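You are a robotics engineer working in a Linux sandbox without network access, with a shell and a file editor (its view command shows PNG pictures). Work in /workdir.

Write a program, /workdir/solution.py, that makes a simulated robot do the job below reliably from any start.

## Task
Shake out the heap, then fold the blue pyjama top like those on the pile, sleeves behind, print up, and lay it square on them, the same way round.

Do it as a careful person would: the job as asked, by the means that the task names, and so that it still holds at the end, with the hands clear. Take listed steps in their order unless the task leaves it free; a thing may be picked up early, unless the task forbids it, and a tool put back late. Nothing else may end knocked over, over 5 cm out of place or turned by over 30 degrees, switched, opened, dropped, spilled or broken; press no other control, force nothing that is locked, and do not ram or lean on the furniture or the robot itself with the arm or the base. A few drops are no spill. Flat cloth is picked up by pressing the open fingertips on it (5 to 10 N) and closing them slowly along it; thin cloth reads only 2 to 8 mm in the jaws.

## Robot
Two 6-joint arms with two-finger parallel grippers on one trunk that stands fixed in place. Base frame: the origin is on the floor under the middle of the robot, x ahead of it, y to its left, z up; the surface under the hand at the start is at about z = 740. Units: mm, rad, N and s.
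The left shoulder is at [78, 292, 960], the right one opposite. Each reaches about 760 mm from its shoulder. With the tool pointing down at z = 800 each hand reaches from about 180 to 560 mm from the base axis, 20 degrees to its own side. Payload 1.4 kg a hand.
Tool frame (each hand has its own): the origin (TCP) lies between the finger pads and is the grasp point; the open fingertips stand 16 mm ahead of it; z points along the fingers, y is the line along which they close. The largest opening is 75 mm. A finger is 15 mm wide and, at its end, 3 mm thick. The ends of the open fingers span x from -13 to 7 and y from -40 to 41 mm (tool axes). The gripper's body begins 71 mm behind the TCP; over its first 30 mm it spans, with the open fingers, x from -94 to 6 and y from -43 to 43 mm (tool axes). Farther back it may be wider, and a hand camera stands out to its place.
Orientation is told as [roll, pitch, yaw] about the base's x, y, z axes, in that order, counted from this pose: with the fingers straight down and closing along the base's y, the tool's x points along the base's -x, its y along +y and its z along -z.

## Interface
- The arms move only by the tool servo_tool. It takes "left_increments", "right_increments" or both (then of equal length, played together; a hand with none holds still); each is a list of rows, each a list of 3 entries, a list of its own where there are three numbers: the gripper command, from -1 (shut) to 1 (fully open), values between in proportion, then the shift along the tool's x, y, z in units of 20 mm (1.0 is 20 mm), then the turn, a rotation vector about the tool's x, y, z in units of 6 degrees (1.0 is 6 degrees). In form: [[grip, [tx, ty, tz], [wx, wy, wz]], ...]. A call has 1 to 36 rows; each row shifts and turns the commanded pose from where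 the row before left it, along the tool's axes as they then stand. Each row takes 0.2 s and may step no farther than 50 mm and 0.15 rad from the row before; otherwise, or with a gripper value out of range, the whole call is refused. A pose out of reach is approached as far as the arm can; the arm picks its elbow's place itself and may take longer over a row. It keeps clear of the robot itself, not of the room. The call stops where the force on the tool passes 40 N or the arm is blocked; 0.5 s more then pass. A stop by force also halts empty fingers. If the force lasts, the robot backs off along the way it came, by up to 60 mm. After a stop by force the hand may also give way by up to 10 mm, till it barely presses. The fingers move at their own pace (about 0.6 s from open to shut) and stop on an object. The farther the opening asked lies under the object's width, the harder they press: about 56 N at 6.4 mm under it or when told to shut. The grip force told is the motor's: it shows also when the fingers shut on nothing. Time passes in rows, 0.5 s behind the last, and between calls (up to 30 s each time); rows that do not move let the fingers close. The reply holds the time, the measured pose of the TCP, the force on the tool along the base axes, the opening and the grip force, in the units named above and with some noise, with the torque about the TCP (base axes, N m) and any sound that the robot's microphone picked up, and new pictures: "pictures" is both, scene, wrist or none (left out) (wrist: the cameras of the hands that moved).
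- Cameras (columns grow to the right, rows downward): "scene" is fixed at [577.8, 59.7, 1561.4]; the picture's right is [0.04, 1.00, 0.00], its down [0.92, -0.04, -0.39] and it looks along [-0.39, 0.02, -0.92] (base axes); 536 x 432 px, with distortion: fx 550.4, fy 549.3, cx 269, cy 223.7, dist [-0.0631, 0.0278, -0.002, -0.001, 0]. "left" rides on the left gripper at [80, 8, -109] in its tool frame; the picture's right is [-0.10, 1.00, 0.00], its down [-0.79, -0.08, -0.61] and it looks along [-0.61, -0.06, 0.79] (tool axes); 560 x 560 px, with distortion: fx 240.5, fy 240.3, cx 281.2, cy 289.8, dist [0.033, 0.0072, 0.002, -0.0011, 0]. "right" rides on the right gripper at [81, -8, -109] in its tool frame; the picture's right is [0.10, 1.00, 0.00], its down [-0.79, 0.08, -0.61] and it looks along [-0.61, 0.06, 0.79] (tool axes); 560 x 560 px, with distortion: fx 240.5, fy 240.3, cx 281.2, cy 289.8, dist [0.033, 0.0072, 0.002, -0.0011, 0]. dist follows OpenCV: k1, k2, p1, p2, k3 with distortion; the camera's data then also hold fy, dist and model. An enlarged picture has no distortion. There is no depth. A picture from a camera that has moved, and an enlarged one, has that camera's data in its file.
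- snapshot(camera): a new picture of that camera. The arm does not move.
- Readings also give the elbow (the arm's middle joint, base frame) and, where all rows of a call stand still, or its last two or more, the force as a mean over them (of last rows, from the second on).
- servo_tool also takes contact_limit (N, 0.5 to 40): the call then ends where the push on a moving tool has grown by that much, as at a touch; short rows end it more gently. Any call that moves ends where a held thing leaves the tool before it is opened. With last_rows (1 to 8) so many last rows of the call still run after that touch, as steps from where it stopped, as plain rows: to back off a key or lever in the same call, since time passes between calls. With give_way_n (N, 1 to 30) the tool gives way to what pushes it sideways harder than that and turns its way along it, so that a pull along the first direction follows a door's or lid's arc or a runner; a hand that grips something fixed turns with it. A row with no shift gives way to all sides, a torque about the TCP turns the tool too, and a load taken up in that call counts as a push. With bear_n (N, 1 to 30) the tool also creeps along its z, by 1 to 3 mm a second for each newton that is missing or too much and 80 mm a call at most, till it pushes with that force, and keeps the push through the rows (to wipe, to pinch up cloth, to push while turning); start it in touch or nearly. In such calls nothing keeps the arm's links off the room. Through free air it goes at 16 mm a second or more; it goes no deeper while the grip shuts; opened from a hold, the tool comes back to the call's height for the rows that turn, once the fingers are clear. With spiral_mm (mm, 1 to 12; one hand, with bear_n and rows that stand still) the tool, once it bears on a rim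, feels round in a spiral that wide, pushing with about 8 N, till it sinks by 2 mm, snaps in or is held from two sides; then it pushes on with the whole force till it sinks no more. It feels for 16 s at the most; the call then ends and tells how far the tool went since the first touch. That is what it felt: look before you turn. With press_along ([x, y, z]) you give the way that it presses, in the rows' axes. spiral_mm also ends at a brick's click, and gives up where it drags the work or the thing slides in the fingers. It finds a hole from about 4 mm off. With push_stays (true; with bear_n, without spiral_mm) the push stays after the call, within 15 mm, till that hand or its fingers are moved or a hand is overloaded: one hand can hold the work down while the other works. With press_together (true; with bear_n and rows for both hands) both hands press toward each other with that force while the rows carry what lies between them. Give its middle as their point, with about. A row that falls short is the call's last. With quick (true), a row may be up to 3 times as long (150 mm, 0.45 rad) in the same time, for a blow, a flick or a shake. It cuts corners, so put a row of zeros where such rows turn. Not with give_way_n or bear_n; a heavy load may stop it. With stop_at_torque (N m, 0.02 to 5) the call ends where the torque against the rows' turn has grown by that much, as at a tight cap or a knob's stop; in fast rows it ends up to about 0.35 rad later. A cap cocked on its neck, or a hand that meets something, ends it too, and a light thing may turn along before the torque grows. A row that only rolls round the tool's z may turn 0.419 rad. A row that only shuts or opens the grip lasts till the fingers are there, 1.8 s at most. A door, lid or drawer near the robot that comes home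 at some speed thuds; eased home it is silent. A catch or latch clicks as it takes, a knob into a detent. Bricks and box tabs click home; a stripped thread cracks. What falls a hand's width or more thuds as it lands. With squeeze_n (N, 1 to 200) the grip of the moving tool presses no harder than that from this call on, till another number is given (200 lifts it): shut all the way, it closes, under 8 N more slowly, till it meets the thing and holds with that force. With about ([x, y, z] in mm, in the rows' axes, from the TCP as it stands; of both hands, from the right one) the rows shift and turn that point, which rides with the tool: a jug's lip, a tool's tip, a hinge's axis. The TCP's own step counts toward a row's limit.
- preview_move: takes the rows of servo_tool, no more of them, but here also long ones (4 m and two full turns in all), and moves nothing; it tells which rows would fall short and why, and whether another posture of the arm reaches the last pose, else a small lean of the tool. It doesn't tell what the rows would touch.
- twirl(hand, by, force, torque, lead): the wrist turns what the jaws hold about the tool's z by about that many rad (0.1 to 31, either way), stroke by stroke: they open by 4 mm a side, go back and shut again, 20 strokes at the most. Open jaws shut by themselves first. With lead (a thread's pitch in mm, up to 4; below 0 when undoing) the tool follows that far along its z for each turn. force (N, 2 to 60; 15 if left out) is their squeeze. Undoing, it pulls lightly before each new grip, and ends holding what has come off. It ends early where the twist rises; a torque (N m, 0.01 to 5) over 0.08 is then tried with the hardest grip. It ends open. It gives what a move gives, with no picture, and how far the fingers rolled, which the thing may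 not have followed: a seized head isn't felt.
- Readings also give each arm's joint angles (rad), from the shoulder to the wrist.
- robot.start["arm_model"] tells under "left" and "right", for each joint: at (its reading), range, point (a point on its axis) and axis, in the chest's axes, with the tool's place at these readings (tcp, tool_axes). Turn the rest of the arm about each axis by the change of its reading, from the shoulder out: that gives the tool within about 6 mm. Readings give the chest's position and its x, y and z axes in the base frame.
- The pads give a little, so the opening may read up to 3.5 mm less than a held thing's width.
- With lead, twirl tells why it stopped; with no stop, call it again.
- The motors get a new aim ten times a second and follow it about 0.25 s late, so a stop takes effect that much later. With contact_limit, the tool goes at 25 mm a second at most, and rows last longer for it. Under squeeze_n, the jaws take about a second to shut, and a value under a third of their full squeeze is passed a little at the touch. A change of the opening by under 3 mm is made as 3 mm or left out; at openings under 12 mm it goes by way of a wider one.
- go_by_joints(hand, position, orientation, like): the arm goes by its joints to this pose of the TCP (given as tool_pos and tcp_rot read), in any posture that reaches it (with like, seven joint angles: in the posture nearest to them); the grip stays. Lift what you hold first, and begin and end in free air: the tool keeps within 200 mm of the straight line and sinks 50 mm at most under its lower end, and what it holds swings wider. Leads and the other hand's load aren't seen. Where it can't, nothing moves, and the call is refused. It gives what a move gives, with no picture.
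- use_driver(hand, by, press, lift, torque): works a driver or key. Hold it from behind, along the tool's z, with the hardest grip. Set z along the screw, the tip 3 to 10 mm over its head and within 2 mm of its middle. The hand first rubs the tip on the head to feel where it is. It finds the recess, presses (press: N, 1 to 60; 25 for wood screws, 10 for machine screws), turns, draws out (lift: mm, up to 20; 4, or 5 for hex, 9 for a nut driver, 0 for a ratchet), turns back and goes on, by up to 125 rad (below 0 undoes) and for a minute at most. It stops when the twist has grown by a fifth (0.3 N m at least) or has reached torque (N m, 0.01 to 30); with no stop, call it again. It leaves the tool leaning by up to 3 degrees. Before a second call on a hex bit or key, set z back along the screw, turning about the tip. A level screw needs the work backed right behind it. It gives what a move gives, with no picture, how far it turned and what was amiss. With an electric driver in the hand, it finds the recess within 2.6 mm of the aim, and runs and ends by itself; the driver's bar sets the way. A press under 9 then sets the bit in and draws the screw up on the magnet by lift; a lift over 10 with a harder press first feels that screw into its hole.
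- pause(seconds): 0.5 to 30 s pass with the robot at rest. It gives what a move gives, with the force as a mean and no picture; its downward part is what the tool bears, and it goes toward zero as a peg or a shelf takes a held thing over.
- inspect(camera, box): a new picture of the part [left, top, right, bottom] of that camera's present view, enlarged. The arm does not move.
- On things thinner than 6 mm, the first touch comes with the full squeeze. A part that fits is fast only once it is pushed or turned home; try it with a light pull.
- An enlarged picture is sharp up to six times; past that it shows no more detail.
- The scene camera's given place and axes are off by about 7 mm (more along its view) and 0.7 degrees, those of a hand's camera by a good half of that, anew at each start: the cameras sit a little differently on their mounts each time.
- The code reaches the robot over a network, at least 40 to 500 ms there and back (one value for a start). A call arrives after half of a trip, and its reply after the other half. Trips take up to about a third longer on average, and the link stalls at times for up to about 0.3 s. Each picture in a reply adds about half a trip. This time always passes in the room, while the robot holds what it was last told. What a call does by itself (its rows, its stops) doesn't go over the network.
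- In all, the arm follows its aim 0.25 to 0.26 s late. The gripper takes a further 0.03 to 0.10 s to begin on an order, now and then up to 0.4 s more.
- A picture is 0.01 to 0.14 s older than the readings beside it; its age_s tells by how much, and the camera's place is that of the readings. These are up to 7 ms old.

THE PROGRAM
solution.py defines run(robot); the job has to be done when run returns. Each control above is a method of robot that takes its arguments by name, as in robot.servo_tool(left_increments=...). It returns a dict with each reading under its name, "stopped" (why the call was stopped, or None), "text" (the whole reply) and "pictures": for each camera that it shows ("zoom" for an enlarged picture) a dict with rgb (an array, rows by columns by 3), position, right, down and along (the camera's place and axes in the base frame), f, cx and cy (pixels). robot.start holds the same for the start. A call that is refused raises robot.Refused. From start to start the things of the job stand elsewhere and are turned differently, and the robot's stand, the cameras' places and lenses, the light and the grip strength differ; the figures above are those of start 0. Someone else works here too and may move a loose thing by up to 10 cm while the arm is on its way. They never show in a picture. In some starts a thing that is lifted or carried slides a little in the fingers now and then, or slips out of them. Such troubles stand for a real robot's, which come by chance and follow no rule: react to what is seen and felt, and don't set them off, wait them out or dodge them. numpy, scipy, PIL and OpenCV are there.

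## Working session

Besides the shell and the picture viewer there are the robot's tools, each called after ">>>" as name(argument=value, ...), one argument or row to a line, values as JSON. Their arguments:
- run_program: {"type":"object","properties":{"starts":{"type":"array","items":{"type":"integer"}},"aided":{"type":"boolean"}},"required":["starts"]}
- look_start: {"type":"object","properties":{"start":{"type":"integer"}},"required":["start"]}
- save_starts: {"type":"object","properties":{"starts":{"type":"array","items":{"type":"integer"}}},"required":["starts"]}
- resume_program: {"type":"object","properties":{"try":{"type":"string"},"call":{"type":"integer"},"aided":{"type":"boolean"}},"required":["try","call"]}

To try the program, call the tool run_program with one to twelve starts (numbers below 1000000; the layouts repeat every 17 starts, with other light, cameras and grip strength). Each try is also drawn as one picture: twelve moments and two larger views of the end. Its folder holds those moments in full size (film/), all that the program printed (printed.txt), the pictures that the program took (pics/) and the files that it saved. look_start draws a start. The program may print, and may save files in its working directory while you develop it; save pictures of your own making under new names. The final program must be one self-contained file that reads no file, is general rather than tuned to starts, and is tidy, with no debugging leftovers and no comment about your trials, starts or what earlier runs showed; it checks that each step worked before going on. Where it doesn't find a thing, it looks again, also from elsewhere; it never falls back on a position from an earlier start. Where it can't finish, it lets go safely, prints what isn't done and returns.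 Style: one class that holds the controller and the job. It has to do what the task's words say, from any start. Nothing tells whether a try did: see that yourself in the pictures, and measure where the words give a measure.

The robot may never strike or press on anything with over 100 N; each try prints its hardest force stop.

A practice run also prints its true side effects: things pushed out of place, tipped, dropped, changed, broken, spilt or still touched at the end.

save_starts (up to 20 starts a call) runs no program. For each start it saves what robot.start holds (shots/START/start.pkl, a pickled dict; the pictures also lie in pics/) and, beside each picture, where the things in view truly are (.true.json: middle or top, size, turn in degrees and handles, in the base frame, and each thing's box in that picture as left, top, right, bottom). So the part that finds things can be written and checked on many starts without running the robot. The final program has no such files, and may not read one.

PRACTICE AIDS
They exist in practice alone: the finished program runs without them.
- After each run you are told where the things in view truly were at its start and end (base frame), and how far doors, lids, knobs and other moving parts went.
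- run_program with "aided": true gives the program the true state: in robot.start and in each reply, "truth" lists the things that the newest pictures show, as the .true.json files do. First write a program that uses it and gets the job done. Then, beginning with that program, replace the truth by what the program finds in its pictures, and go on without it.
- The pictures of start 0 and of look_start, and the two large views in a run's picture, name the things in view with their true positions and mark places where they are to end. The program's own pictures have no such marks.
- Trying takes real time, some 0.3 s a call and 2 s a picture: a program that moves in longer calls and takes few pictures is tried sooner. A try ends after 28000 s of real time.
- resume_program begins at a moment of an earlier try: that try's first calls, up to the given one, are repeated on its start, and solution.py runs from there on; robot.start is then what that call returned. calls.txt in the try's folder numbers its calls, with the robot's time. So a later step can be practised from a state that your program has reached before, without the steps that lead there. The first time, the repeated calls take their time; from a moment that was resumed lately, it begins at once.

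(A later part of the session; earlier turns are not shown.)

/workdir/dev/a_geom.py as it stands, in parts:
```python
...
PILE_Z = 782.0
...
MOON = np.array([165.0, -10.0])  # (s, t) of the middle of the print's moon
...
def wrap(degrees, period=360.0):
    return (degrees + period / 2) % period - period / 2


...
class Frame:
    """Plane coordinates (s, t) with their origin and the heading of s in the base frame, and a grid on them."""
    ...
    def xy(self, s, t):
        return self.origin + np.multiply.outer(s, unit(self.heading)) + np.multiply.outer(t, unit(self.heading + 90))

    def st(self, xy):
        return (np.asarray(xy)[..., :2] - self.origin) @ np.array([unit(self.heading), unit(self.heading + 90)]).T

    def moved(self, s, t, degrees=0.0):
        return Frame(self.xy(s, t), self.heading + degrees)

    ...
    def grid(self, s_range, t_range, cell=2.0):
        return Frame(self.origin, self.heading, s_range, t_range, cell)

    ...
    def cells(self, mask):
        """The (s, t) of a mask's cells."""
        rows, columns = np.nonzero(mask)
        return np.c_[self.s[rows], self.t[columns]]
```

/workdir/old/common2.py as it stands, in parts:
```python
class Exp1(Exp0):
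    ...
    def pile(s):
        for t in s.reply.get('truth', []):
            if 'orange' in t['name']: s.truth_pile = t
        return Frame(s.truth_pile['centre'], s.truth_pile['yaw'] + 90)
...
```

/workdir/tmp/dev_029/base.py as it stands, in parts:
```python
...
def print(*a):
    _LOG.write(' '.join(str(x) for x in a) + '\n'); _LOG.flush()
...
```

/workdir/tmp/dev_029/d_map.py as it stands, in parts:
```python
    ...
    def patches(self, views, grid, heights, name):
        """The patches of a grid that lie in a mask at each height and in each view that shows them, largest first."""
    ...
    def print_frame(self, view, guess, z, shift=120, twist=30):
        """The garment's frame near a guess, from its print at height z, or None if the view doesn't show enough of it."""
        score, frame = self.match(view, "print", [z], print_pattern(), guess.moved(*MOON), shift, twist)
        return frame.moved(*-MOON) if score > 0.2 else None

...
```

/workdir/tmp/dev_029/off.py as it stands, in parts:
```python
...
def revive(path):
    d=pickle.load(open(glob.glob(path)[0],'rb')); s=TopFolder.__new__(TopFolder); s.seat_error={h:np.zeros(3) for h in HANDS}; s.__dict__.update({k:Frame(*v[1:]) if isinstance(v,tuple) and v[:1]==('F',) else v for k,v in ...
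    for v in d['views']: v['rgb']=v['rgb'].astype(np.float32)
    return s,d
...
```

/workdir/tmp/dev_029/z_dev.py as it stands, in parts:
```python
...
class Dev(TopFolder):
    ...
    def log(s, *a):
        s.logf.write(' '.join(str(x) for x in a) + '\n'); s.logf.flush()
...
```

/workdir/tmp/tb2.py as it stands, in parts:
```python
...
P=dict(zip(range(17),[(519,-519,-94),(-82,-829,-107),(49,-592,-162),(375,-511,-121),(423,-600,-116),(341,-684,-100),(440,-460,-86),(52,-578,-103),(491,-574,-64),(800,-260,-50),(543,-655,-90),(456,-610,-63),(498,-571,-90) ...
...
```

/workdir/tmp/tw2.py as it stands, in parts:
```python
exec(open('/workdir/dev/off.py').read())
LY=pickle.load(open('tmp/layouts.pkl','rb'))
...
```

>>> run_program(
  starts=[0,2,3,4,5,6,8,9,10,12,13,16],
  aided=true,
)

```text
start 0: the program ran to its end; ended at 198 s after 67 calls; force stops 0; side effects: pyjama pile was pushed out of place; picture: runs/030_start0/film.png
truly, at the start (base frame, mm): blue pyjama top middle [461.0, 95.0, 771.0], its own corners (two of the hem, then the upper outer ends) [[383.0, 87.0, 741.0], [456.0, 97.0, 742.0], [514.0, -6.0, 741.0], [406.0, 169.0, 741.0]], the middle of its top edge [546.0, 72.0, 745.0], 20% lying open
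truly, at the end (base frame, mm): blue pyjama top middle [479.0, -251.0, 796.0], its own corners (two of the hem, then the upper outer ends) [[551.0, -321.0, 783.0], [498.0, -370.0, 790.0], [514.0, -255.0, 791.0], [443.0, -259.0, 782.0]], the middle of its top edge [549.0, -329.0, 795.0], 29% lying open; folded orange pyjama top middle [487.0, -266.0, 771.0], turned -144.0 degrees; folded green pyjama top middle [485.0, -261.0, 750.0], turned -146.0 degrees

start 2: the program ran to its end; ended at 209 s after 68 calls; force stops 0; side effects: pyjama pile was pushed out of place; picture: runs/030_start2/film.png
truly, at the start (base frame, mm): blue pyjama top middle [428.0, 15.0, 771.0], its own corners (two of the hem, then the upper outer ends) [[379.0, 75.0, 741.0], [427.0, 20.0, 742.0], [373.0, -85.0, 741.0], [461.0, 102.0, 741.0]], the middle of its top edge [456.0, -69.0, 745.0], 21% lying open
truly, at the end (base frame, mm): blue pyjama top middle [451.0, -263.0, 794.0], its own corners (two of the hem, then the upper outer ends) [[491.0, -363.0, 783.0], [437.0, -358.0, 783.0], [485.0, -270.0, 790.0], [427.0, -274.0, 784.0]], the middle of its top edge [466.0, -368.0, 792.0], 29% lying open; folded orange pyjama top middle [446.0, -268.0, 771.0], turned -171.0 degrees; folded green pyjama top middle [450.0, -262.0, 750.0], turned -174.0 degrees

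start 3: the program ran to its end; ended at 203 s after 67 calls; force stops 0; side effects: pyjama pile was pushed out of place; picture: runs/030_start3/film.png
truly, at the start (base frame, mm): blue pyjama top middle [360.0, 139.0, 771.0], its own corners (two of the hem, then the upper outer ends) [[291.0, 101.0, 741.0], [354.0, 139.0, 742.0], [447.0, 66.0, 741.0], [280.0, 186.0, 741.0]], the middle of its top edge [447.0, 151.0, 745.0], 21% lying open
truly, at the end (base frame, mm): blue pyjama top middle [451.0, -245.0, 799.0], its own corners (two of the hem, then the upper outer ends) [[543.0, -323.0, 783.0], [437.0, -322.0, 797.0], [496.0, -262.0, 799.0], [418.0, -250.0, 782.0]], the middle of its top edge [505.0, -328.0, 792.0], 27% lying open; folded orange pyjama top middle [457.0, -249.0, 771.0], turned -155.0 degrees; folded green pyjama top middle [457.0, -246.0, 750.0], turned -157.0 degrees

start 4: the program ran to its end; ended at 194 s after 67 calls; force stops 0; side effects: pyjama pile was pushed out of place; picture: runs/030_start4/film.png
truly, at the start (base frame, mm): blue pyjama top middle [475.0, 56.0, 771.0], its own corners (two of the hem, then the upper outer ends) [[398.0, 42.0, 741.0], [470.0, 58.0, 742.0], [536.0, -40.0, 741.0], [414.0, 126.0, 741.0]], the middle of its top edge [562.0, 40.0, 745.0], 21% lying open
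truly, at the end (base frame, mm): blue pyjama top middle [459.0, -246.0, 795.0], its own corners (two of the hem, then the upper outer ends) [[515.0, -330.0, 783.0], [472.0, -354.0, 784.0], [493.0, -261.0, 797.0], [426.0, -246.0, 783.0]], the middle of its top edge [519.0, -341.0, 798.0], 28% lying open; folded orange pyjama top middle [459.0, -252.0, 771.0], turned -154.0 degrees; folded green pyjama top middle [459.0, -249.0, 750.0], turned -157.0 degrees

start 5: the program ran to its end; ended at 224 s after 77 calls; force stops 0; side effects: pyjama pile was pushed out of place; picture: runs/030_start5/film.png
truly, at the start (base frame, mm): blue pyjama top middle [436.0, 78.0, 771.0], its own corners (two of the hem, then the upper outer ends) [[358.0, 70.0, 741.0], [431.0, 80.0, 742.0], [488.0, -23.0, 741.0], [381.0, 153.0, 741.0]], the middle of its top edge [521.0, 55.0, 745.0], 20% lying open
truly, at the end (base frame, mm): blue pyjama top middle [466.0, -249.0, 795.0], its own corners (two of the hem, then the upper outer ends) [[537.0, -312.0, 784.0], [491.0, -355.0, 787.0], [501.0, -282.0, 783.0], [449.0, -252.0, 787.0]], the middle of its top edge [513.0, -347.0, 790.0], 29% lying open; folded orange pyjama top middle [467.0, -257.0, 771.0], turned -155.0 degrees; folded green pyjama top middle [463.0, -253.0, 750.0], turned -157.0 degrees

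start 6: the program ran to its end; ended at 193 s after 67 calls; force stops 0; side effects: pyjama pile was pushed out of place; picture: runs/030_start6/film.png
truly, at the start (base frame, mm): blue pyjama top middle [521.0, 175.0, 771.0], its own corners (two of the hem, then the upper outer ends) [[443.0, 182.0, 741.0], [516.0, 178.0, 742.0], [553.0, 66.0, 741.0], [481.0, 259.0, 741.0]], the middle of its top edge [600.0, 136.0, 745.0], 21% lying open
truly, at the end (base frame, mm): blue pyjama top middle [468.0, -213.0, 796.0], its own corners (two of the hem, then the upper outer ends) [[522.0, -269.0, 786.0], [508.0, -332.0, 783.0], [512.0, -230.0, 792.0], [435.0, -222.0, 783.0]], the middle of its top edge [536.0, -300.0, 797.0], 28% lying open; folded orange pyjama top middle [479.0, -229.0, 771.0], turned -142.0 degrees; folded green pyjama top middle [477.0, -224.0, 750.0], turned -144.0 degrees

start 8: the program ran to its end; ended at 205 s after 72 calls; force stops 0; side effects: pyjama pile was pushed out of place; picture: runs/030_start8/film.png
truly, at the start (base frame, mm): blue pyjama top middle [493.0, 34.0, 771.0], its own corners (two of the hem, then the upper outer ends) [[421.0, 4.0, 741.0], [488.0, 35.0, 742.0], [572.0, -48.0, 741.0], [419.0, 90.0, 741.0]], the middle of its top edge [582.0, 36.0, 745.0], 21% lying open
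truly, at the end (base frame, mm): blue pyjama top middle [493.0, -205.0, 796.0], its own corners (two of the hem, then the upper outer ends) [[551.0, -260.0, 784.0], [541.0, -319.0, 790.0], [532.0, -224.0, 795.0], [466.0, -225.0, 782.0]], the middle of its top edge [573.0, -274.0, 789.0], 28% lying open; folded orange pyjama top middle [504.0, -218.0, 771.0], turned -131.0 degrees; folded green pyjama top middle [498.0, -212.0, 750.0], turned -133.0 degrees

start 9: the program ran to its end; ended at 421 s after 191 calls; force stops 0; side effects: none; picture: runs/030_start9/film.png
truly, at the start (base frame, mm): blue pyjama top middle [443.0, 264.0, 771.0], its own corners (two of the hem, then the upper outer ends) [[382.0, 216.0, 741.0], [437.0, 263.0, 742.0], [541.0, 207.0, 741.0], [357.0, 298.0, 741.0]], the middle of its top edge [528.0, 290.0, 745.0], 20% lying open
truly, at the end (base frame, mm): blue pyjama top middle [506.0, 135.0, 746.0], its own corners (two of the hem, then the upper outer ends) [[724.0, 62.0, 742.0], [649.0, 337.0, 752.0], [424.0, 295.0, 741.0], [498.0, -112.0, 744.0]], the middle of its top edge [353.0, 66.0, 744.0], 83% lying open

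start 10: the program ran to its end; ended at 201 s after 72 calls; force stops 0; side effects: pyjama pile was pushed out of place; picture: runs/030_start10/film.png
truly, at the start (base frame, mm): blue pyjama top middle [433.0, 95.0, 771.0], its own corners (two of the hem, then the upper outer ends) [[355.0, 85.0, 741.0], [427.0, 97.0, 742.0], [487.0, -5.0, 741.0], [376.0, 168.0, 741.0]], the middle of its top edge [519.0, 74.0, 745.0], 20% lying open
truly, at the end (base frame, mm): blue pyjama top middle [454.0, -269.0, 792.0], its own corners (two of the hem, then the upper outer ends) [[498.0, -338.0, 783.0], [456.0, -396.0, 784.0], [490.0, -304.0, 793.0], [406.0, -274.0, 782.0]], the middle of its top edge [512.0, -362.0, 787.0], 29% lying open; folded orange pyjama top middle [465.0, -286.0, 771.0], turned -158.0 degrees; folded green pyjama top middle [463.0, -282.0, 750.0], turned -159.0 degrees

start 12: the program ran to its end; ended at 198 s after 67 calls; force stops 0; side effects: pyjama pile was pushed out of place; picture: runs/030_start12/film.png
truly, at the start (base frame, mm): blue pyjama top middle [547.0, 114.0, 771.0], its own corners (two of the hem, then the upper outer ends) [[469.0, 103.0, 741.0], [541.0, 116.0, 742.0], [603.0, 16.0, 741.0], [488.0, 186.0, 741.0]], the middle of its top edge [633.0, 95.0, 745.0], 20% lying open
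truly, at the end (base frame, mm): blue pyjama top middle [469.0, -273.0, 797.0], its own corners (two of the hem, then the upper outer ends) [[537.0, -338.0, 783.0], [488.0, -386.0, 783.0], [506.0, -285.0, 791.0], [436.0, -281.0, 782.0]], the middle of its top edge [529.0, -359.0, 797.0], 27% lying open; folded orange pyjama top middle [473.0, -281.0, 771.0], turned -150.0 degrees; folded green pyjama top middle [471.0, -278.0, 750.0], turned -153.0 degrees

start 13: the program ran to its end; ended at 205 s after 67 calls; force stops 0; side effects: pyjama pile was pushed out of place; picture: runs/030_start13/film.png
truly, at the start (base frame, mm): blue pyjama top middle [455.0, 94.0, 771.0], its own corners (two of the hem, then the upper outer ends) [[377.0, 92.0, 741.0], [450.0, 96.0, 742.0], [499.0, -11.0, 741.0], [407.0, 173.0, 741.0]], the middle of its top edge [538.0, 63.0, 745.0], 21% lying open
truly, at the end (base frame, mm): blue pyjama top middle [455.0, -249.0, 795.0], its own corners (two of the hem, then the upper outer ends) [[512.0, -316.0, 796.0], [498.0, -365.0, 786.0], [499.0, -255.0, 791.0], [406.0, -240.0, 783.0]], the middle of its top edge [540.0, -317.0, 800.0], 28% lying open; folded orange pyjama top middle [476.0, -271.0, 771.0], turned -141.0 degrees; folded green pyjama top middle [471.0, -265.0, 750.0], turned -143.0 degrees

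start 16: the program ran to its end; ended at 357 s after 149 calls; force stops 0; side effects: none; picture: runs/030_start16/film.png
truly, at the start (base frame, mm): blue pyjama top middle [383.0, -106.0, 771.0], its own corners (two of the hem, then the upper outer ends) [[341.0, -41.0, 741.0], [383.0, -101.0, 742.0], [317.0, -198.0, 741.0], [425.0, -24.0, 741.0]], the middle of its top edge [401.0, -193.0, 745.0], 20% lying open
truly, at the end (base frame, mm): blue pyjama top middle [472.0, -12.0, 746.0], its own corners (two of the hem, then the upper outer ends) [[618.0, 188.0, 720.0], [637.0, -104.0, 741.0], [434.0, -259.0, 751.0], [387.0, 125.0, 755.0]], the middle of its top edge [448.0, -49.0, 747.0], 70% lying open
```

```bash
cd /workdir; for s in 0 2 3 4 5 6 8 9 10 12 13 16; do echo "== $s $(head -1 runs/030_start$s/log.txt | cut -c1-120)"; grep -E "^hem \[|^TRUE|^FLAT|^HALF|^RESULT|^thin|^missed|^SCORE|SETBACK|EXC|left off" runs/030_start$s/log.txt | cut -c1-170; grep -B1 "line width" runs/030_start$s/log.txt | head -1| cut -c1-150; done; OMP_NUM_THREADS=1 python3 dev/st.py 030 '*' 'flat:-1,hem:-1,end' 1.6 6
```

```text
== 0 0 {}
hem [[598.0, 155.0], [594.0, -143.0]] 298
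TRUE neck [18.  3.] own [[422, -154], [438, 152], [106, 229], [75, -185]] top 772.0
FLAT -175 s 20.0 434.0 sides [-157.2  151. ]
TRUE neck [11. -5.] own [[9, -152], [36, 113], [134, 168], [107, -166]] top 771.0
HALF L 216 skew -0.1 packet [   1. -200.] [216. 178.] body 1.0
left offset [ 2.2 17.5]
TRUE neck [10. -4.] own [[7, -151], [34, 114], [132, 169], [106, -166]] top 771.0
HALF L 214 skew 0.0 packet [   2. -200.] [215. 178.] body 2.0
RESULT [-116.  -92.] [112.  94.] area 37536
SCORE corners [[101, -87], [96, 92], [-126, 75], [-107, -81]] neck [87. 13.] top 824.0 own [[82, 19], [91, -52], [7, 28], [-32, -31]]
t 176.9 real 691  | l [ 350 -227 1139] e[ 4  5 -4] F[-1  6 -5] g3.3 | r [ 456 -382 1143] e[ -1   8 -11] F[-1  1 -3] g4.8
== 2 2 {}
hem [[596.0, 128.0], [565.0, -165.0]] 294
TRUE neck [19.  1.] own [[424, -149], [435, 142], [119, 234], [139, -190]] top 768.0
FLAT -174 s 10.0 444.0 sides [-153.3  155.6]
TRUE neck [ 10. -10.] own [[12, -159], [33, 145], [120, 182], [128, -209]] top 776.0
HALF L 214 skew -1.3 packet [   1. -216.] [216. 203.] body 1.0
left offset [-3.4 -7.2]
TRUE neck [11. -8.] own [[13, -157], [34, 147], [120, 184], [129, -207]] top 776.0
HALF L 214 skew -1.1 packet [  -0. -215.] [219. 203.] body -0.0
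RESULT [-104.  -86.] [122. 104.] area 38304
SCORE corners [[121, -83], [115, 92], [-105, 86], [-99, -74]] neck [102.   4.] top 819.0 own [[101, 30], [87, -23], [8, 38], [3, -20]]
t 189.0 real 734  | l [ 342 -185 1141] e[-5  2 -2] F[-2  5 -4] g4.4 | r [ 369 -364 1143] e[ 4  3 -3] F[1 0 1] g4.8
== 3 3 {'MID_OPENING': 34}
hem [[611.0, 142.0], [615.0, -152.0]] 294
TRUE neck [32.  1.] own [[414, -165], [402, 122], [105, 203], [122, -233]] top 768.0
FLAT 180 s 9.0 423.0 sides [-153.2  144.8]
TRUE neck [ 22. -10.] own [[12, -148], [75, 102], [84, 217], [127, -228]] top 775.0
HALF L 206 skew 2.6 packet [   6. -227.] [210. 219.] body 6.0
left offset [-14.6  -0.5]
TRUE neck [22. -2.] own [[11, -141], [75, 109], [85, 224], [126, -221]] top 775.0
HALF L 209 skew 2.3 packet [   5. -233.] [212. 223.] body 5.0
RESULT [-96. -96.] [110.  96.] area 35732
SCORE corners [[106, -79], [100, 99], [-87, 71], [-94, -88]] neck [92. 10.] top 846.0 own [[103, 47], [58, -49], [28, 30], [-16, -36]]
t 177.5 real 729  | l [ 343 -193 1140] e[-1 -1  0] F[-4  8 -9] g4.2 | r [ 419 -367 1142] e[-2  7 -2] F[-2  2 -2] g4.6
== 4 4 {'HALF_LAY': [(290, 250, 35), (275, 190, 35), (180, 160, 35), (100, 105, 35), (45, 50, 40), (10, 12, 45)]}
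hem [[602.0, 144.0], [610.0, -148.0]] 292
TRUE neck [31. -8.] own [[446, -158], [445, 139], [136, 197], [103, -232]] top 775.0
FLAT 176 s 10.0 441.0 sides [-157.3  147.9]
TRUE neck [22. -4.] own [[28, -132], [55, 148], [135, 187], [123, -218]] top 776.0
HALF L 214 skew 2.3 packet [   5. -228.] [216. 193.] body 5.0
left offset [-6.3  0.6]
TRUE neck [21. -3.] own [[27, -132], [54, 149], [134, 189], [123, -216]] top 776.0
HALF L 216 skew 2.1 packet [   2. -228.] [217. 193.] body 2.0
RESULT [-100.  -90.] [120.  98.] area 37636
SCORE corners [[99, -88], [110, 90], [-109, 75], [-105, -76]] neck [106.  15.] top 827.0 own [[95, 16], [97, -33], [23, 27], [-20, -27]]
t 170.3 real 704  | l [ 349 -194 1140] e[-1  0  0] F[ 1 -1  1] g5.6 | r [ 427 -368 1144] e[ 1  6 -4] F[2 1 2] g4.9
== 5 5 {'HALF_LAY': [(290, 250, 35), (260, 205, 35), (150, 140, 30), (50, 55, 25), (10, 12, 20)]}
hem [[625.0, 137.0], [601.0, -169.0]] 307
TRUE neck [15.  4.] own [[402, -155], [416, 152], [120, 231], [103, -188]] top 772.0
FLAT -179 s 10.0 415.0 sides [-156.5  157.5]
TRUE neck [ 9. -3.] own [[27, -147], [36, 149], [117, 175], [119, -219]] top 775.0
HALF L 215 skew 1.0 packet [   0. -227.] [216. 197.] body 0.0
left offset [-10.8 -14.7]
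TRUE neck [ 6. -2.] own [[24, -146], [32, 150], [113, 176], [116, -219]] top 775.0
HALF L 216 skew 0.6 packet [   1. -228.] [217. 195.] body 1.0
thin 3.1
thin 3.9
RESULT [-108.  -98.] [112. 102.] area 37796
SCORE corners [[102, -88], [100, 87], [-117, 88], [-98, -85]] neck [101.   4.] top 822.0 own [[79, 40], [99, -20], [37, 20], [-12, -14]]
t 204.2 real 880  | l [ 355 -188 1140] e[-1 -1  6] F[-2  4 -4] g6.2 | r [ 422 -349 1141] e[-3  3 -8] F[-1  2 -2] g6.2
== 6 6 {'HALF_LAY': [(290, 250, 35), (275, 190, 35), (180, 160, 35), (100, 105, 35), (45, 50, 40), (10, 12, 45)], 'MID_OPENIN
hem [[593.0, 163.0], [607.0, -135.0]] 298
TRUE neck [19.  8.] own [[418, -152], [401, 155], [139, 212], [91, -202]] top 770.0
FLAT 178 s 9.0 421.0 sides [-156.6  160.6]
TRUE neck [13.  7.] own [[54, -139], [27, 156], [130, 197], [134, -148]] top 769.0
HALF L 217 skew -0.7 packet [  -2. -205.] [219. 222.] body -2.0
left offset [-1.8  0.2]
TRUE neck [12.  6.] own [[52, -140], [26, 155], [129, 196], [133, -149]] top 769.0
HALF L 216 skew -0.7 packet [   0. -205.] [217. 221.] body 0.0
RESULT [-122.  -94.] [116.  92.] area 36364
SCORE corners [[102, -92], [89, 80], [-128, 82], [-112, -75]] neck [91.  1.] top 823.0 own [[58, 9], [99, -41], [21, 25], [-33, -30]]
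t 173.7 real 715  | l [ 356 -192 1140] e[0 3 1] F[ 3 -3  2] g5.5 | r [ 463 -342 1143] e[ -1   6 -10] F[-1  0 -3] g4.8
== 8 8 {'HALF_LAY': [(290, 250, 35), (260, 205, 35), (150, 140, 30), (50, 55, 25), (10, 12, 20)], 'MID_OPENING': 34}
hem [[610.0, 145.0], [608.0, -159.0]] 304
TRUE neck [ 9. -5.] own [[428, -162], [421, 146], [130, 200], [90, -235]] top 771.0
FLAT 175 s 9.0 442.0 sides [-157.9  161.1]
TRUE neck [ 11. -13.] own [[21, -151], [31, 131], [109, 167], [140, -207]] top 770.0
HALF L 217 skew 0.8 packet [  -3. -214.] [218. 216.] body -3.0
left offset [-3.1 -5. ]
TRUE neck [  9. -16.] own [[18, -154], [29, 129], [107, 164], [137, -210]] top 770.0
HALF L 216 skew 1.0 packet [  -3. -212.] [218. 215.] body -3.0
thin 3.1
RESULT [-118.  -92.] [108.  98.] area 36656
SCORE corners [[98, -94], [93, 79], [-125, 82], [-105, -73]] neck [89.  3.] top 825.0 own [[63, -1], [94, -52], [25, 14], [-24, -30]]
t 180.3 real 729  | l [ 363 -210 1140] e[-2  3 -1] F[-2  5 -4] g5.6 | r [ 489 -333 1143] e[-1  5 -9] F[-1  1 -2] g4.2
== 9 9 {}
hem [[602.0, 153.0], [628.0, -137.0]] 292
TRUE neck [ 25. -14.] own [[434, -146], [435, 133], [120, 204], [129, -226]] top 772.0
FLAT 170 s 11.0 450.0 sides [-152.   148.3]
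TRUE neck [ 19. -23.] own [[36, -146], [35, 119], [98, 141], [121, -209]] top 782.0
HALF L 215 skew 0.6 packet [   4. -216.] [216. 177.] body 4.0
left offset [0.5 8.5]
TRUE neck [ 19. -21.] own [[35, -144], [36, 121], [98, 143], [120, -208]] top 782.0
HALF L 216 skew 0.2 packet [   2. -212.] [217. 179.] body 2.0
missed ['right']
missed ['right']
missed ['right']
SETBACK a pinch finds no cloth
hem [[582.0, 239.0], [687.0, -28.0]] 286
SETBACK the top cannot be reached as it lies
SETBACK the top cannot be reached as it lies
SETBACK the top cannot be reached as it lies
EXC Unfinished('the top is not folded') [('run', 1418), ('work', 1362)]
== 10 10 {'HALF_LAY': [(290, 250, 35), (275, 190, 35), (180, 160, 35), (100, 105, 35), (45, 50, 40), (10, 12, 45)]}
hem [[604.0, 164.0], [606.0, -136.0]] 300
TRUE neck [25. 11.] own [[427, -152], [409, 156], [113, 231], [110, -217]] top 768.0
FLAT 180 s 12.0 423.0 sides [-154.3  157.8]
TRUE neck [13.  9.] own [[31, -148], [35, 155], [124, 170], [127, -189]] top 769.0
HALF L 223 skew -0.3 packet [   8. -203.] [224. 204.] body 8.0
left offset [-5.   5.2]
TRUE neck [11.  7.] own [[30, -150], [34, 153], [123, 168], [126, -191]] top 769.0
HALF L 222 skew -0.3 packet [   8. -203.] [224. 202.] body 8.0
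thin 3.1
RESULT [-130.  -94.] [106.  90.] area 36968
SCORE corners [[98, -85], [78, 87], [-140, 80], [-105, -91]] neck [88. 15.] top 815.0 own [[61, 11], [99, -50], [26, 16], [-33, -50]]
t 181.4 real 750  | l [ 357 -216 1140] e[ 0  4 -4] F[-2  4 -3] g3.9 | r [ 420 -383 1142] e[ 1  8 -9] F[ 0  2 -2] g4.7
== 12 12 {'MID_OPENING': 34}
hem [[636.0, 153.0], [618.0, -145.0]] 299
TRUE neck [12.  1.] own [[397, -154], [360, 148], [103, 193], [111, -218]] top 778.0
FLAT 173 s 12.0 397.0 sides [-155.   159.2]
TRUE neck [ 9. -9.] own [[16, -154], [36, 133], [110, 216], [129, -192]] top 772.0
HALF L 214 skew 0.4 packet [   4. -203.] [215. 225.] body 4.0
left offset [-10.9 -15.4]
TRUE neck [ 9. -4.] own [[16, -148], [37, 138], [110, 221], [129, -186]] top 772.0
HALF L 214 skew 0.2 packet [   5. -201.] [216. 223.] body 5.0
RESULT [-102.  -94.] [116. 100.] area 35636
SCORE corners [[106, -90], [101, 86], [-105, 82], [-105, -71]] neck [96.  9.] top 838.0 own [[81, 27], [98, -40], [20, 27], [-19, -32]]
t 177.8 real 728  | l [ 353 -228 1139] e[-1  3 -2] F[ 0 -1 -1] g6.6 | r [ 443 -399 1143] e[ -3  10 -12] F[-1  3 -2] g4.1
== 13 13 {'HALF_LAY': [(290, 250, 35), (275, 190, 35), (180, 160, 35), (100, 105, 35), (45, 50, 40), (10, 12, 45)], 'MID_OPENI
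hem [[590.0, 139.0], [606.0, -151.0]] 290
TRUE neck [31. -3.] own [[409, -166], [409, 143], [119, 233], [104, -194]] top 768.0
FLAT 180 s 11.0 410.0 sides [-154.2  149.2]
TRUE neck [25. -5.] own [[49, -132], [32, 158], [123, 160], [94, -209]] top 784.0
HALF L 218 skew -0.2 packet [   6. -210.] [218. 190.] body 6.0
left offset [-1.5 10.2]
TRUE neck [23. -5.] own [[47, -132], [30, 158], [122, 160], [92, -209]] top 784.0
HALF L 217 skew 0.0 packet [   6. -215.] [217. 192.] body 6.0
RESULT [-132.  -92.] [96. 90.] area 36128
SCORE corners [[91, -85], [81, 79], [-137, 74], [-119, -85]] neck [76. 21.] top 816.0 own [[58, 0], [87, -42], [2, 28], [-68, -35]]
t 180.0 real 757  | l [ 355 -236 1139] e[ 2  3 -2] F[-2  6 -5] g6.4 | r [ 470 -387 1144] e[-2  8 -7] F[-3  2 -2] g4.0
== 16 16 {}
hem [[601.0, 165.0], [613.0, -127.0]] 293
TRUE neck [19.  6.] own [[386, -157], [376, 148], [126, 227], [84, -161]] top 770.0
FLAT 179 s 13.0 398.0 sides [-151.3  156.1]
SETBACK an arm was stopped
hem [[621.0, 199.0], [629.0, -100.0]] 298
missed ['left']
missed ['left']
missed ['left']
SETBACK a pinch finds no cloth
hem [[594.0, 190.0], [610.0, -110.0]] 301
missed ['left']
missed ['left']
TRUE neck [ 46. -14.] own [[240, -112], [354, 155], [124, 203], [155, -144]] top 774.0
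FLAT -172 s 23.0 377.0 sides [-148.6  147.7]
SETBACK an arm was stopped
hem [[595.0, 193.0], [621.0, -60.0]] 254
SETBACK the hem does not lie free
EXC Unfinished('the top is not folded') [('run', 1418), ('work', 1362)]
```

View /workdir/tmp/a.png

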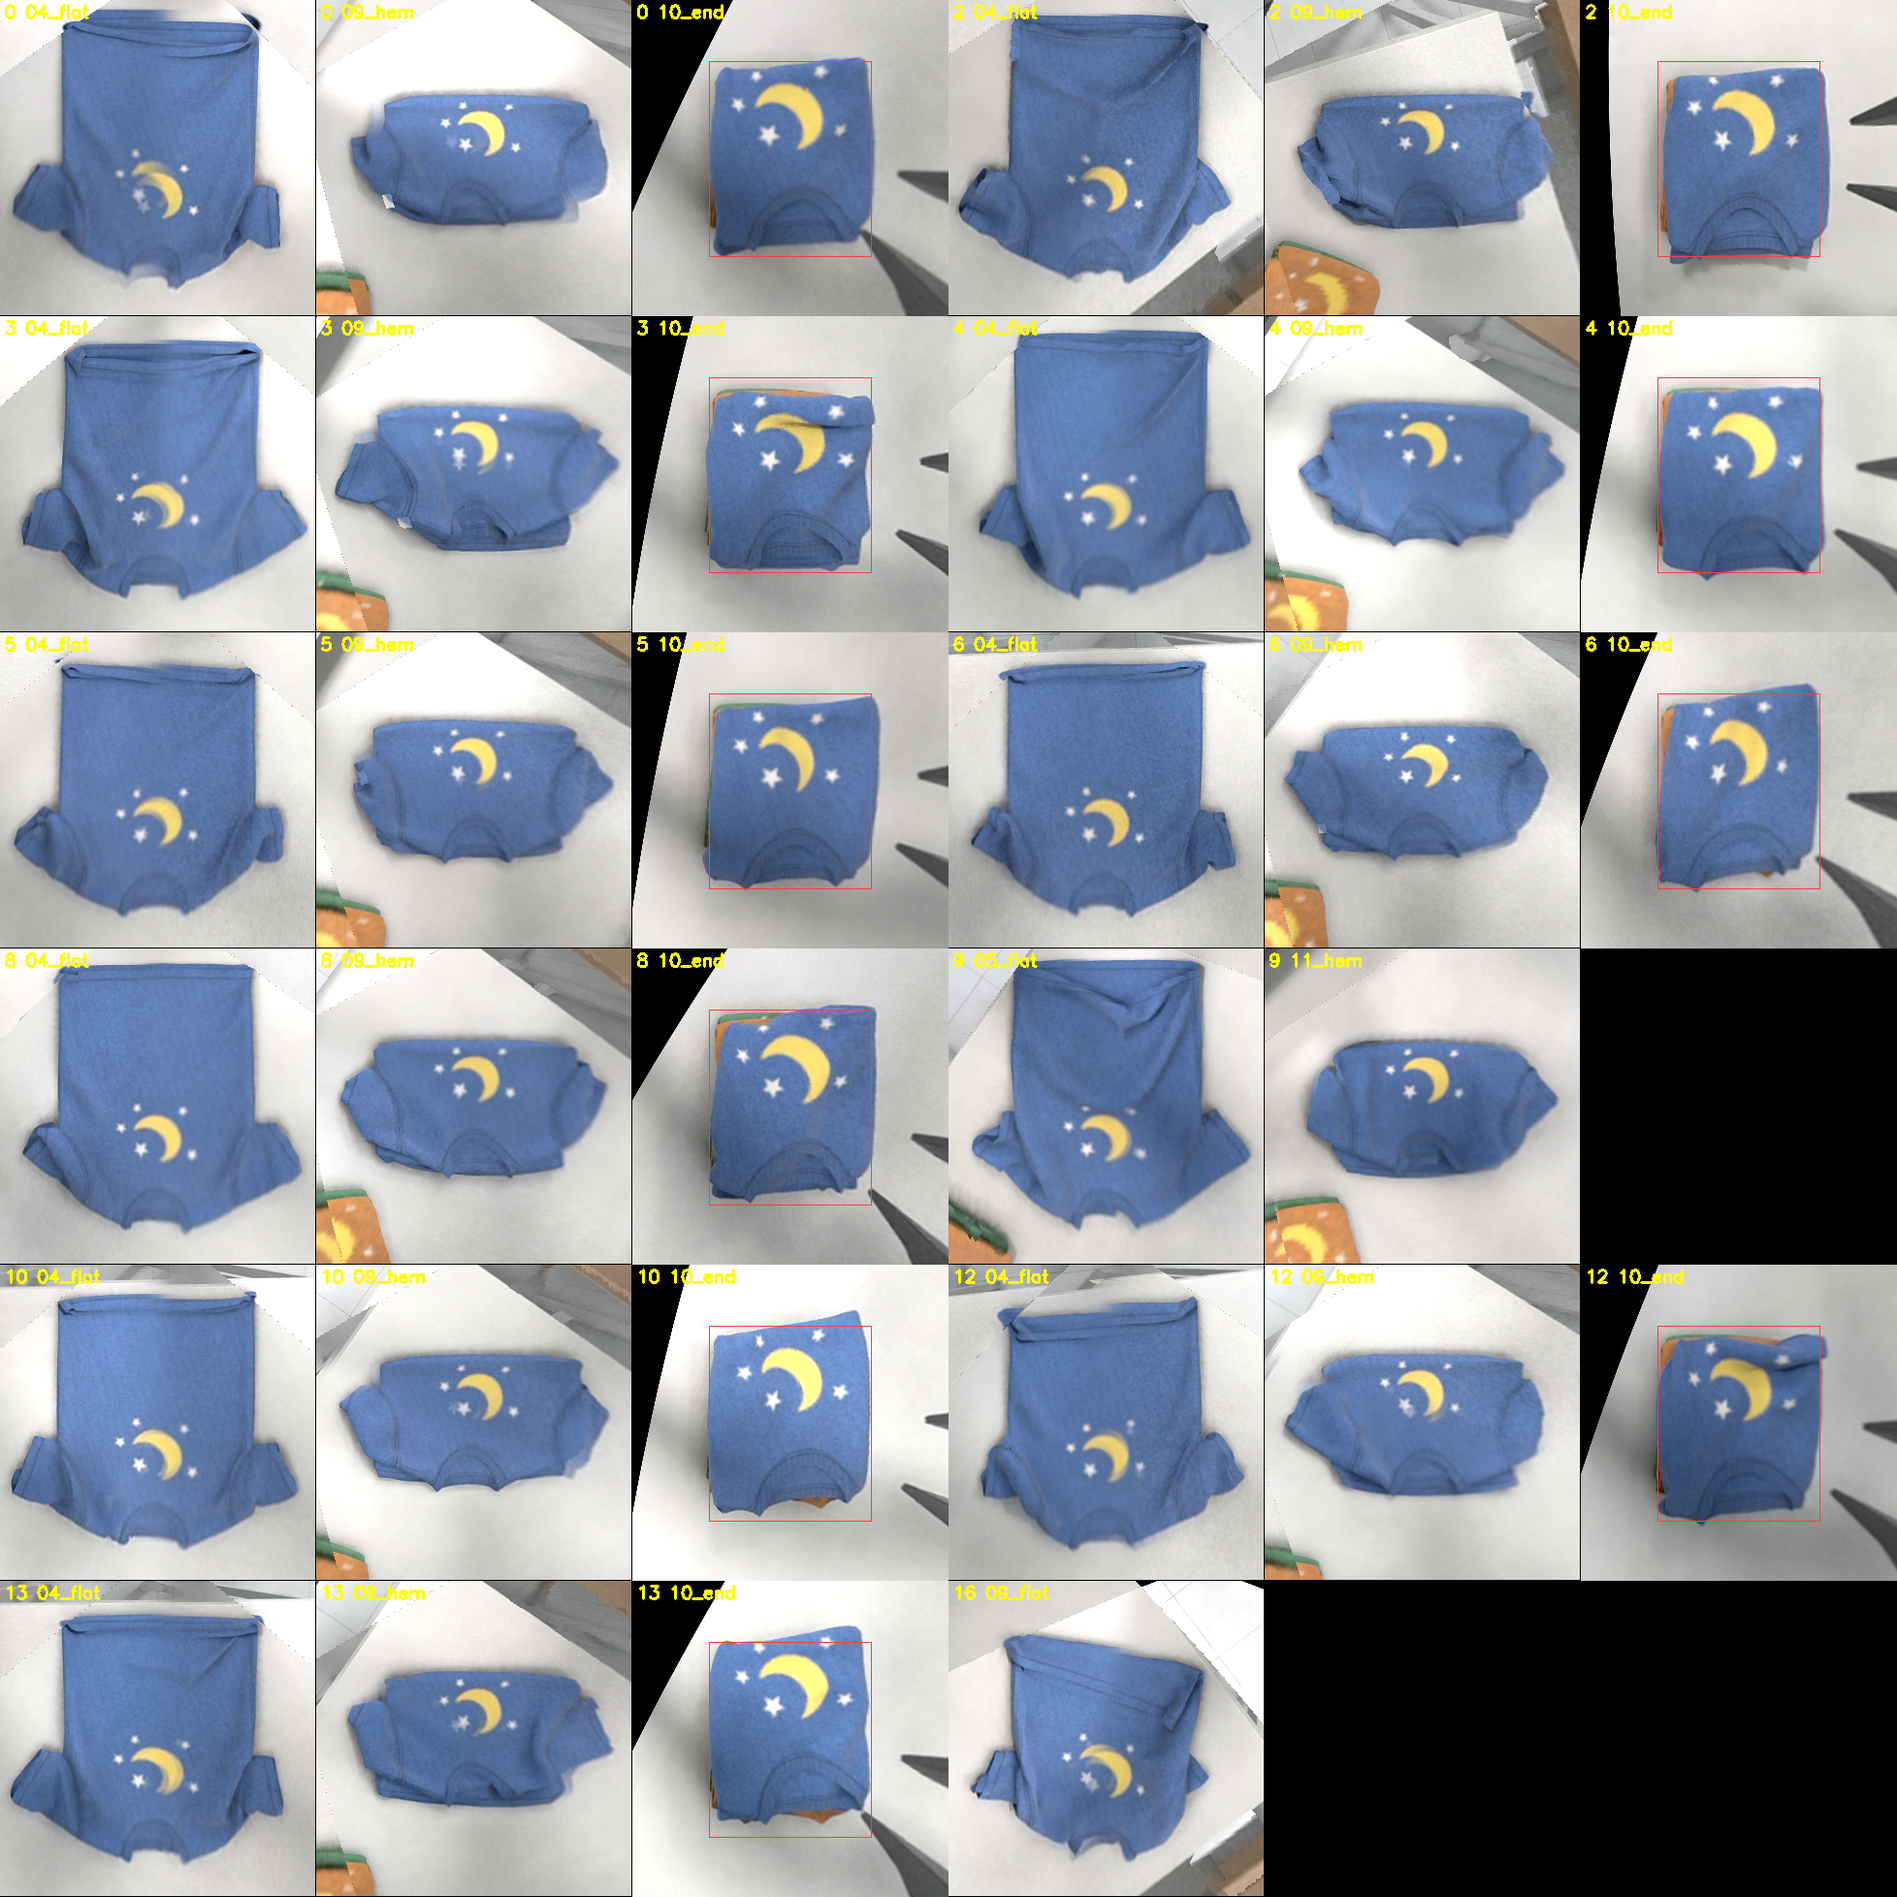

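```bash
cd /workdir && grep -n -m1 -B22 "SETBACK" runs/030_start16/log.txt | cut -c1-420; echo; grep -n -m1 -B26 "SETBACK" runs/030_start9/log.txt | cut -c1-420; grep LAYOUT runs/030_start{9,16}/log.txt
```

```text
35-t 76.7 real 304  | l [ 490   76 1153] e[ 2 -2 -7] F[-2  3 -4] g2.1 | r [ 496 -187 1155] e[ 2  0 -6] F[ 2 -1  1] g2.7
36-t 78.2 real 311  | l [ 488   86 1231] e[ 2 -3 -9] F[ 1  1 -3] g2.1 | r [ 494 -197 1233] e[  1   5 -10] F[ 0  0 -3] g2.7
37-hem width 274 267
38-t 80.0 real 321  | l [ 488   86 1231] e[-3 -1  4] F[-5  5 -6] g2.1 | r [ 494 -197 1233] e[-6  1 13] F[-6 -4 -8] g2.9
39-t 83.2 real 337  | l [ 743   92 1196] e[-3 -4 -1] F[-6  2 -2] g2.1 | r [ 748 -192 1199] e[-2  3 -2] F[-8 -1 -4] g2.9
40-t 88.7 real 366  | l [349  80 771] e[ 7 -5  6] F[1 1 1] g2.1 | r [ 354 -198  771] e[5 1 4] F[-1 -1  2] g2.9
41-t 89.8 real 372  | l [349  80 771] e[ 7 -4  6] F[0 1 1] g26.0 | r [ 354 -198  771] e[4 1 3] F[0 0 2] g25.8
42-t 91.1 real 377  | l [346  84 843] e[-1  0 -3] F[ 3 -4 -2] g26.0 | r [ 356 -199  842] e[-4 -3 -8] F[-2  1 -4] g25.8
43-t 93.4 real 380  | l [ 350   95 1110] e[  2  -2 -11] F[ 0  0 -2] g26.0 | r [ 328 -169 1110] e[ 2  1 -6] F[ 1 -1 -1] g25.8
44-TRUE neck [19.  6.] own [[386, -157], [376, 148], [126, 227], [84, -161]] top 770.0
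45-FLAT 179 s 13.0 398.0 sides [-151.3  156.1]
46-t 97.2 real 384  | l [521  64 829] e[-4  1  5] F[-2  1  0] g44.1 | r [ 513 -215  829] e[-2  1  1] F[-6 -1  0] g43.9
47-shift left [2. 9.] [5.1 4.9] 0.97
48-shift right [-3. -4.] [-5.  -2.7] 1.0
49-t 99.2 real 386  | l [526  72 781] e[-4 -1  4] F[-6  3  1] g44.1 | r [ 507 -219  781] e[2 3 6] F[0 1 1] g43.9
50-t 100.6 real 392  | l [528  73 747] e[-2 -2 13] F[-3  2  2] g44.1 | r [ 506 -221  747] e[ 3  3 11] F[0 1 4] g43.9
51-t 106.7 real 431  | l [528  73 730] e[ 4 -5 28] F[ 1 -2  8] g5.1 | r [ 506 -221  736] e[ 6  3 21] F[1 1 8] g3.0
52-t 109.5 real 466  | l [ 515   76 1046] e[ -1  -2 -10] F[-5  4 -6] g2.9 | r [ 506 -226 1045] e[  0   2 -14] F[-3 -1 -5] g3.0
53-t 110.8 real 482  | l [ 515   76 1046] e[ 1 -2 -1] F[-9  7 -7] g2.9 | r [ 506 -226 1045] e[ -4  -1 -11] F[-5 -2 -4] g3.0
54-mid width 267 291 290
55-t 114.2 real 515  | l [674 -98 997] e[-6 -1 -3] F[-8  4 -2] g2.9 | r [ 401 -203 1005] e[-2  1  1] F[-5 -3 -4] g2.9
56-t 117.7 real 538 ["right hand out of reach, approached as far as the arm can: row 14 (row 14: the arm would meet the robot's body; short by 15.0 mm and 0.017 rad)"] | l [580 162 765] e[ 3 -5  8] F[ 1 -1  3] g2.9 | r [303  60 767] e[  8 -10  14] F[ -4 -10   1] g2.9
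57:SETBACK an arm was stopped

96-pile score 0.9 657
97-PILE left true [555. -76.] -32.0 seen [-14.5  -1.6] -1 green [1.1 7.7] -3.0
98-left offset [0.5 8.5]
99-t 189.1 real 692  | l [ 259  277 1110] e[ 6 -1  2] F[ 2 -2  0] g25.7 | r [ 321   29 1110] e[0 1 4] F[-5 -6 -7] g75.1
100-TRUE neck [ 19. -21.] own [[35, -144], [36, 121], [98, 143], [120, -208]] top 782.0
101-HALF L 216 skew 0.2 packet [   2. -212.] [217. 179.] body 2.0
102-t 192.7 real 696  | l [370 255 830] e[3 2 4] F[0 0 2] g43.7 | r [484 132 828] e[-4  1  3] F[-5 -2  1] g43.9
103-shift left [-3.  0.] [2.2 4.3] 0.97
104-shift right [2. 3.] [-2.5 -4. ] 0.99
105-t 194.6 real 702  | l [371 260 782] e[4 0 3] F[0 0 1] g43.7 | r [484 116 780] e[-3  5  3] F[8 6 2] g43.9
106-t 196.0 real 711  | l [369 260 748] e[ 3  1 12] F[-1 -1  9] g43.7 | r [486 112 746] e[ 0 11 34] F[-2  1  7] g43.9
107-t 202.0 real 761  | l [369 260 748] e[ 5  2 12] F[-2  0  9] g7.4 | r [486 112 750] e[ 0 10 30] F[-2  2  8] g0.0
108-missed ['right']
109-t 203.0 real 770  | r [486 112 750] e[ 0 11 30] F[-3  2  8] g43.7
110-t 204.2 real 783  | r [481 128 828] e[ -1  -6 -18] F[ 1  0 -3] g51.8
111-t 205.6 real 795  | r [484 116 780] e[-2  3  3] F[5 5 1] g51.8
112-t 207.0 real 808  | r [485 113 746] e[ 0  8 33] F[-3 -1  8] g51.8
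113-t 208.6 real 820  | r [485 113 749] e[ 0  7 30] F[-2  1  8] g0.0
114-missed ['right']
115-t 209.8 real 829  | r [485 113 749] e[ 0  7 30] F[-2  0  7] g43.7
116-t 211.3 real 839  | r [481 128 828] e[ 0 -4 -8] F[-8 -4  0] g59.8
117-t 212.8 real 848  | r [484 116 780] e[-2  4  5] F[3 4 1] g59.8
118-t 214.2 real 857  | r [485 113 746] e[ 1  9 33] F[-6 -2  8] g59.8
119-t 215.8 real 870  | r [485 113 749] e[ 2  9 30] F[-2  0  7] g0.0
120-missed ['right']
121-t 216.8 real 880  | r [485 113 749] e[ 2  9 30] F[-1  1  7] g44.5
122:SETBACK a pinch finds no cloth
runs/030_start9/log.txt:LAYOUT (array([ 750., -249.]), 49) (array([545.,  95.]), -6) (array([500., 246.]), -44) (array([525., -75.]), -47) [922, 204, -217, 1086]
runs/030_start16/log.txt:LAYOUT (array([  -5., -594.]), -38) (array([545., -55.]), 1) (array([485.,   6.]), -70) (array([ 450., -300.]), -69) [873, 552, -168, 574]
```

```bash
cd /workdir && cat > tmp/sh.py <<'EOF'
exec(open('/workdir/dev/off.py').read())
import re
def parse(l):
    out={}
    for m in re.finditer(r'\| (l|r) \[([^\]]*)\] e\[([^\]]*)\] F\[([^\]]*)\] g([\d.]+)',l): out[m[1]]=(np.array(m[2].split(),float),np.array(m[3].split(),float),float(m[5]))
    return out
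for dname in sorted(sum([glob.glob(f'runs/{r}_start*') for r in sys.argv[1:]],[])):
    fs=glob.glob(dname+'/*_end.pkl')
    if not fs: continue
    s,d=revive(fs[0]); v=d['views'][0]; G0=s.pile.moved(108,0,180); P=s.print_frame(v,G0,812,60,20)
    g=s.pile.grid((-220,220),(-220,220)); c=g.cells(s.patches([v],g,(PILE_Z+6,PILE_Z+20),'top')[0]); ts=np.arange(-65,66,10)
    sl=np.polyfit(ts,[c[abs(c[:,1]-t)<4,0].min() for t in ts],1); ss=np.arange(-80,61,10)
    far=np.polyfit(ss,[c[abs(c[:,0]-a)<4,1].max() for a in ss],1); near=np.polyfit(ss,[c[abs(c[:,0]-a)<4,1].min() for a in ss],1)
    L=open(dname+'/log.txt').read().split('\n'); i=max(k for k,l in enumerate(L) if l.startswith('line width')); hi=parse(L[i-1]); end=parse(L[i+1])
    j=max(k for k,l in enumerate(L[:i]) if l.startswith('shift right')); rows=[parse(l) for l in L[j:i-2] if l.startswith('t ')]
    pin={h:[r[h] for r in rows if h in r][-1] for h in 'lr'}
    s2,d2=revive(sorted(glob.glob(dname+'/*_hem.pkl'))[-1]); fr={v['camera'][0]:s2.print_frame(v,Frame(*d2['frame']),754) for v in d2['views']}; H=Frame(*d2['frame'])
    tt={h:H.st(pin[h][0][:2]+pin[h][1][:2]-(fr[h].xy(*MOON)-H.xy(*MOON))).round() for h in 'lr'}
    A=Frame((0,0),s.pile.heading)
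    print(dname[5:].ljust(12),'pile %4.0f'%s.pile.heading,'print %5.1f'%(wrap(P.heading-G0.heading) if P else 99),'moon',s.pile.st(P.xy(*MOON)).round() if P else '','fold %5.1f %4.0f'%(np.degrees(-np.arctan(sl[0])),sl[1]),'far %5.1f %3.0f near %5.1f %3.0f'%(np.degrees(far[0]),far[1],np.degrees(near[0]),near[1]),'| dz',hi['r'][1][2]-hi['l'][1][2],'hi',A.st(hi['l'][1]).round(),A.st(hi['r'][1]).round(),'pin',tt['l'],tt['r'],'top',d['truth']['blue']['top_z'])
EOF
OMP_NUM_THREADS=1 python3 tmp/sh.py 029 030
```

```text
029_start0   pile  -50 print   5.6 moon [-58.  15.] fold   6.8 -121 far  -4.8  91 near  -0.5 -80 | dz -8.0 hi [0. 8.] [-8.  4.] pin [212.  90.] [36. 82.] top 820.0
029_start11  pile  -45 print  -0.7 moon [-48.  14.] fold  -6.2 -100 far  -9.5  97 near  -5.2 -83 | dz -3.0 hi [4. 2.] [-7.  4.] pin [200.  87.] [35. 74.] top 831.0
029_start12  pile  -61 print   8.2 moon [-62.  27.] fold  10.7 -121 far -14.3 100 near  -1.6 -70 | dz -4.0 hi [-7.  0.] [-10.   3.] pin [216.  92.] [36. 83.] top 828.0
029_start14  pile  -73 print   6.3 moon [-66.  16.] fold   6.0 -118 far  -1.2  94 near  -4.1 -77 | dz -7.0 hi [0. 0.] [-4.  2.] pin [211.  43.] [38. 69.] top 831.0
029_start15  pile  -62 print   5.6 moon [-72.  -6.] fold   4.9 -122 far  -2.9  94 near   3.6 -94 | dz -1.0 hi [-1.  5.] [-13.   1.] pin [216.  58.] [34. 50.] top 820.0
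029_start2   pile  -81 print   0.7 moon [-51.  22.] fold   9.2 -111 far  -0.5 100 near  -3.6 -78 | dz -3.0 hi [-3. -2.] [-2.  3.] pin [200.  84.] [34. 70.] top 830.0
029_start3   pile  -66 print   4.8 moon [-64.  26.] fold  12.2 -129 far  -1.1  96 near  -1.6 -83 | dz -5.0 hi [-2.  1.] [-1.  1.] pin [203.  51.] [39. 53.] top 830.0
029_start4   pile  -64 print   1.7 moon [-46.  17.] fold  -3.7 -103 far  -5.7  99 near  -3.5 -79 | dz -6.0 hi [-1.  0.] [-4.  3.] pin [203.  87.] [36. 72.] top 842.0
029_start5   pile  -63 print   5.0 moon [-54.  16.] fold   1.2 -108 far  -3.9  96 near  -2.3 -82 | dz -1.0 hi [-1. -0.] [-10.  -0.] pin [212.  45.] [37. 62.] top 824.0
029_start6   pile  -53 print   7.2 moon [-62.  17.] fold   6.7 -120 far  -5.0  86 near  -2.0 -82 | dz -4.0 hi [-2.  3.] [-5.  2.] pin [206.  91.] [33. 84.] top 822.0
029_start7   pile  -48 print   2.2 moon [-49.  25.] fold   3.6 -105 far  -4.3  97 near  -3.9 -76 | dz -8.0 hi [-1.  1.] [-5.  3.] pin [208.  88.] [35. 88.] top 823.0
030_start0   pile  -53 print   6.2 moon [-59.   3.] fold   7.1 -108 far   1.2  93 near   0.3 -89 | dz -7.0 hi [-2.  6.] [-7.  4.] pin [207.  84.] [26. 75.] top 824.0
030_start10  pile  -68 print   9.2 moon [-58.   3.] fold  10.8 -115 far  -0.8  89 near  -1.8 -92 | dz -5.0 hi [-4.  2.] [-7.  4.] pin [208.  82.] [43. 79.] top 815.0
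030_start12  pile  -60 print   4.9 moon [-48.   4.] fold  -2.0  -96 far  -4.7  90 near  -3.5 -90 | dz -10.0 hi [-3.  1.] [-10.   2.] pin [200.  82.] [31. 80.] top 838.0
030_start13  pile  -51 print   7.7 moon [-72.   7.] fold  10.5 -119 far   1.7  88 near   2.1 -90 | dz -5.0 hi [-1.  3.] [-7.  3.] pin [202.  82.] [29. 81.] top 816.0
030_start2   pile  -81 print   2.5 moon [-48.   9.] fold   5.2  -98 far   1.9 101 near  -3.4 -83 | dz -1.0 hi [-3. -5.] [-2.  4.] pin [196.  84.] [31. 70.] top 819.0
030_start3   pile  -65 print   4.0 moon [-46.   4.] fold  -2.7  -92 far  -2.8  89 near  -2.9 -92 | dz -2.0 hi [ 0. -1.] [-7.  1.] pin [198.  82.] [39. 78.] top 846.0
030_start4   pile  -64 print   4.9 moon [-43.   9.] fold   3.1  -97 far   0.5  94 near  -4.0 -88 | dz -4.0 hi [-0. -1.] [-5.  3.] pin [205.  82.] [38. 76.] top 827.0
030_start5   pile  -65 print   3.1 moon [-45.  -1.] fold   2.9 -100 far  -4.1  97 near  -3.3 -89 | dz -14.0 hi [ 0. -1.] [-4. -1.] pin [204.  82.] [58. 79.] top 822.0
030_start6   pile  -52 print   6.4 moon [-53.  -0.] fold  10.5 -111 far  -2.8  88 near  -8.0 -87 | dz -11.0 hi [-2.  2.] [-5.  3.] pin [205.  83.] [27. 83.] top 823.0
030_start8   pile  -41 print   5.5 moon [-56.   9.] fold  12.7 -106 far  -2.0  95 near  -4.4 -85 | dz -8.0 hi [-3.  1.] [-4.  3.] pin [201.  81.] [42. 77.] top 825.0
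```

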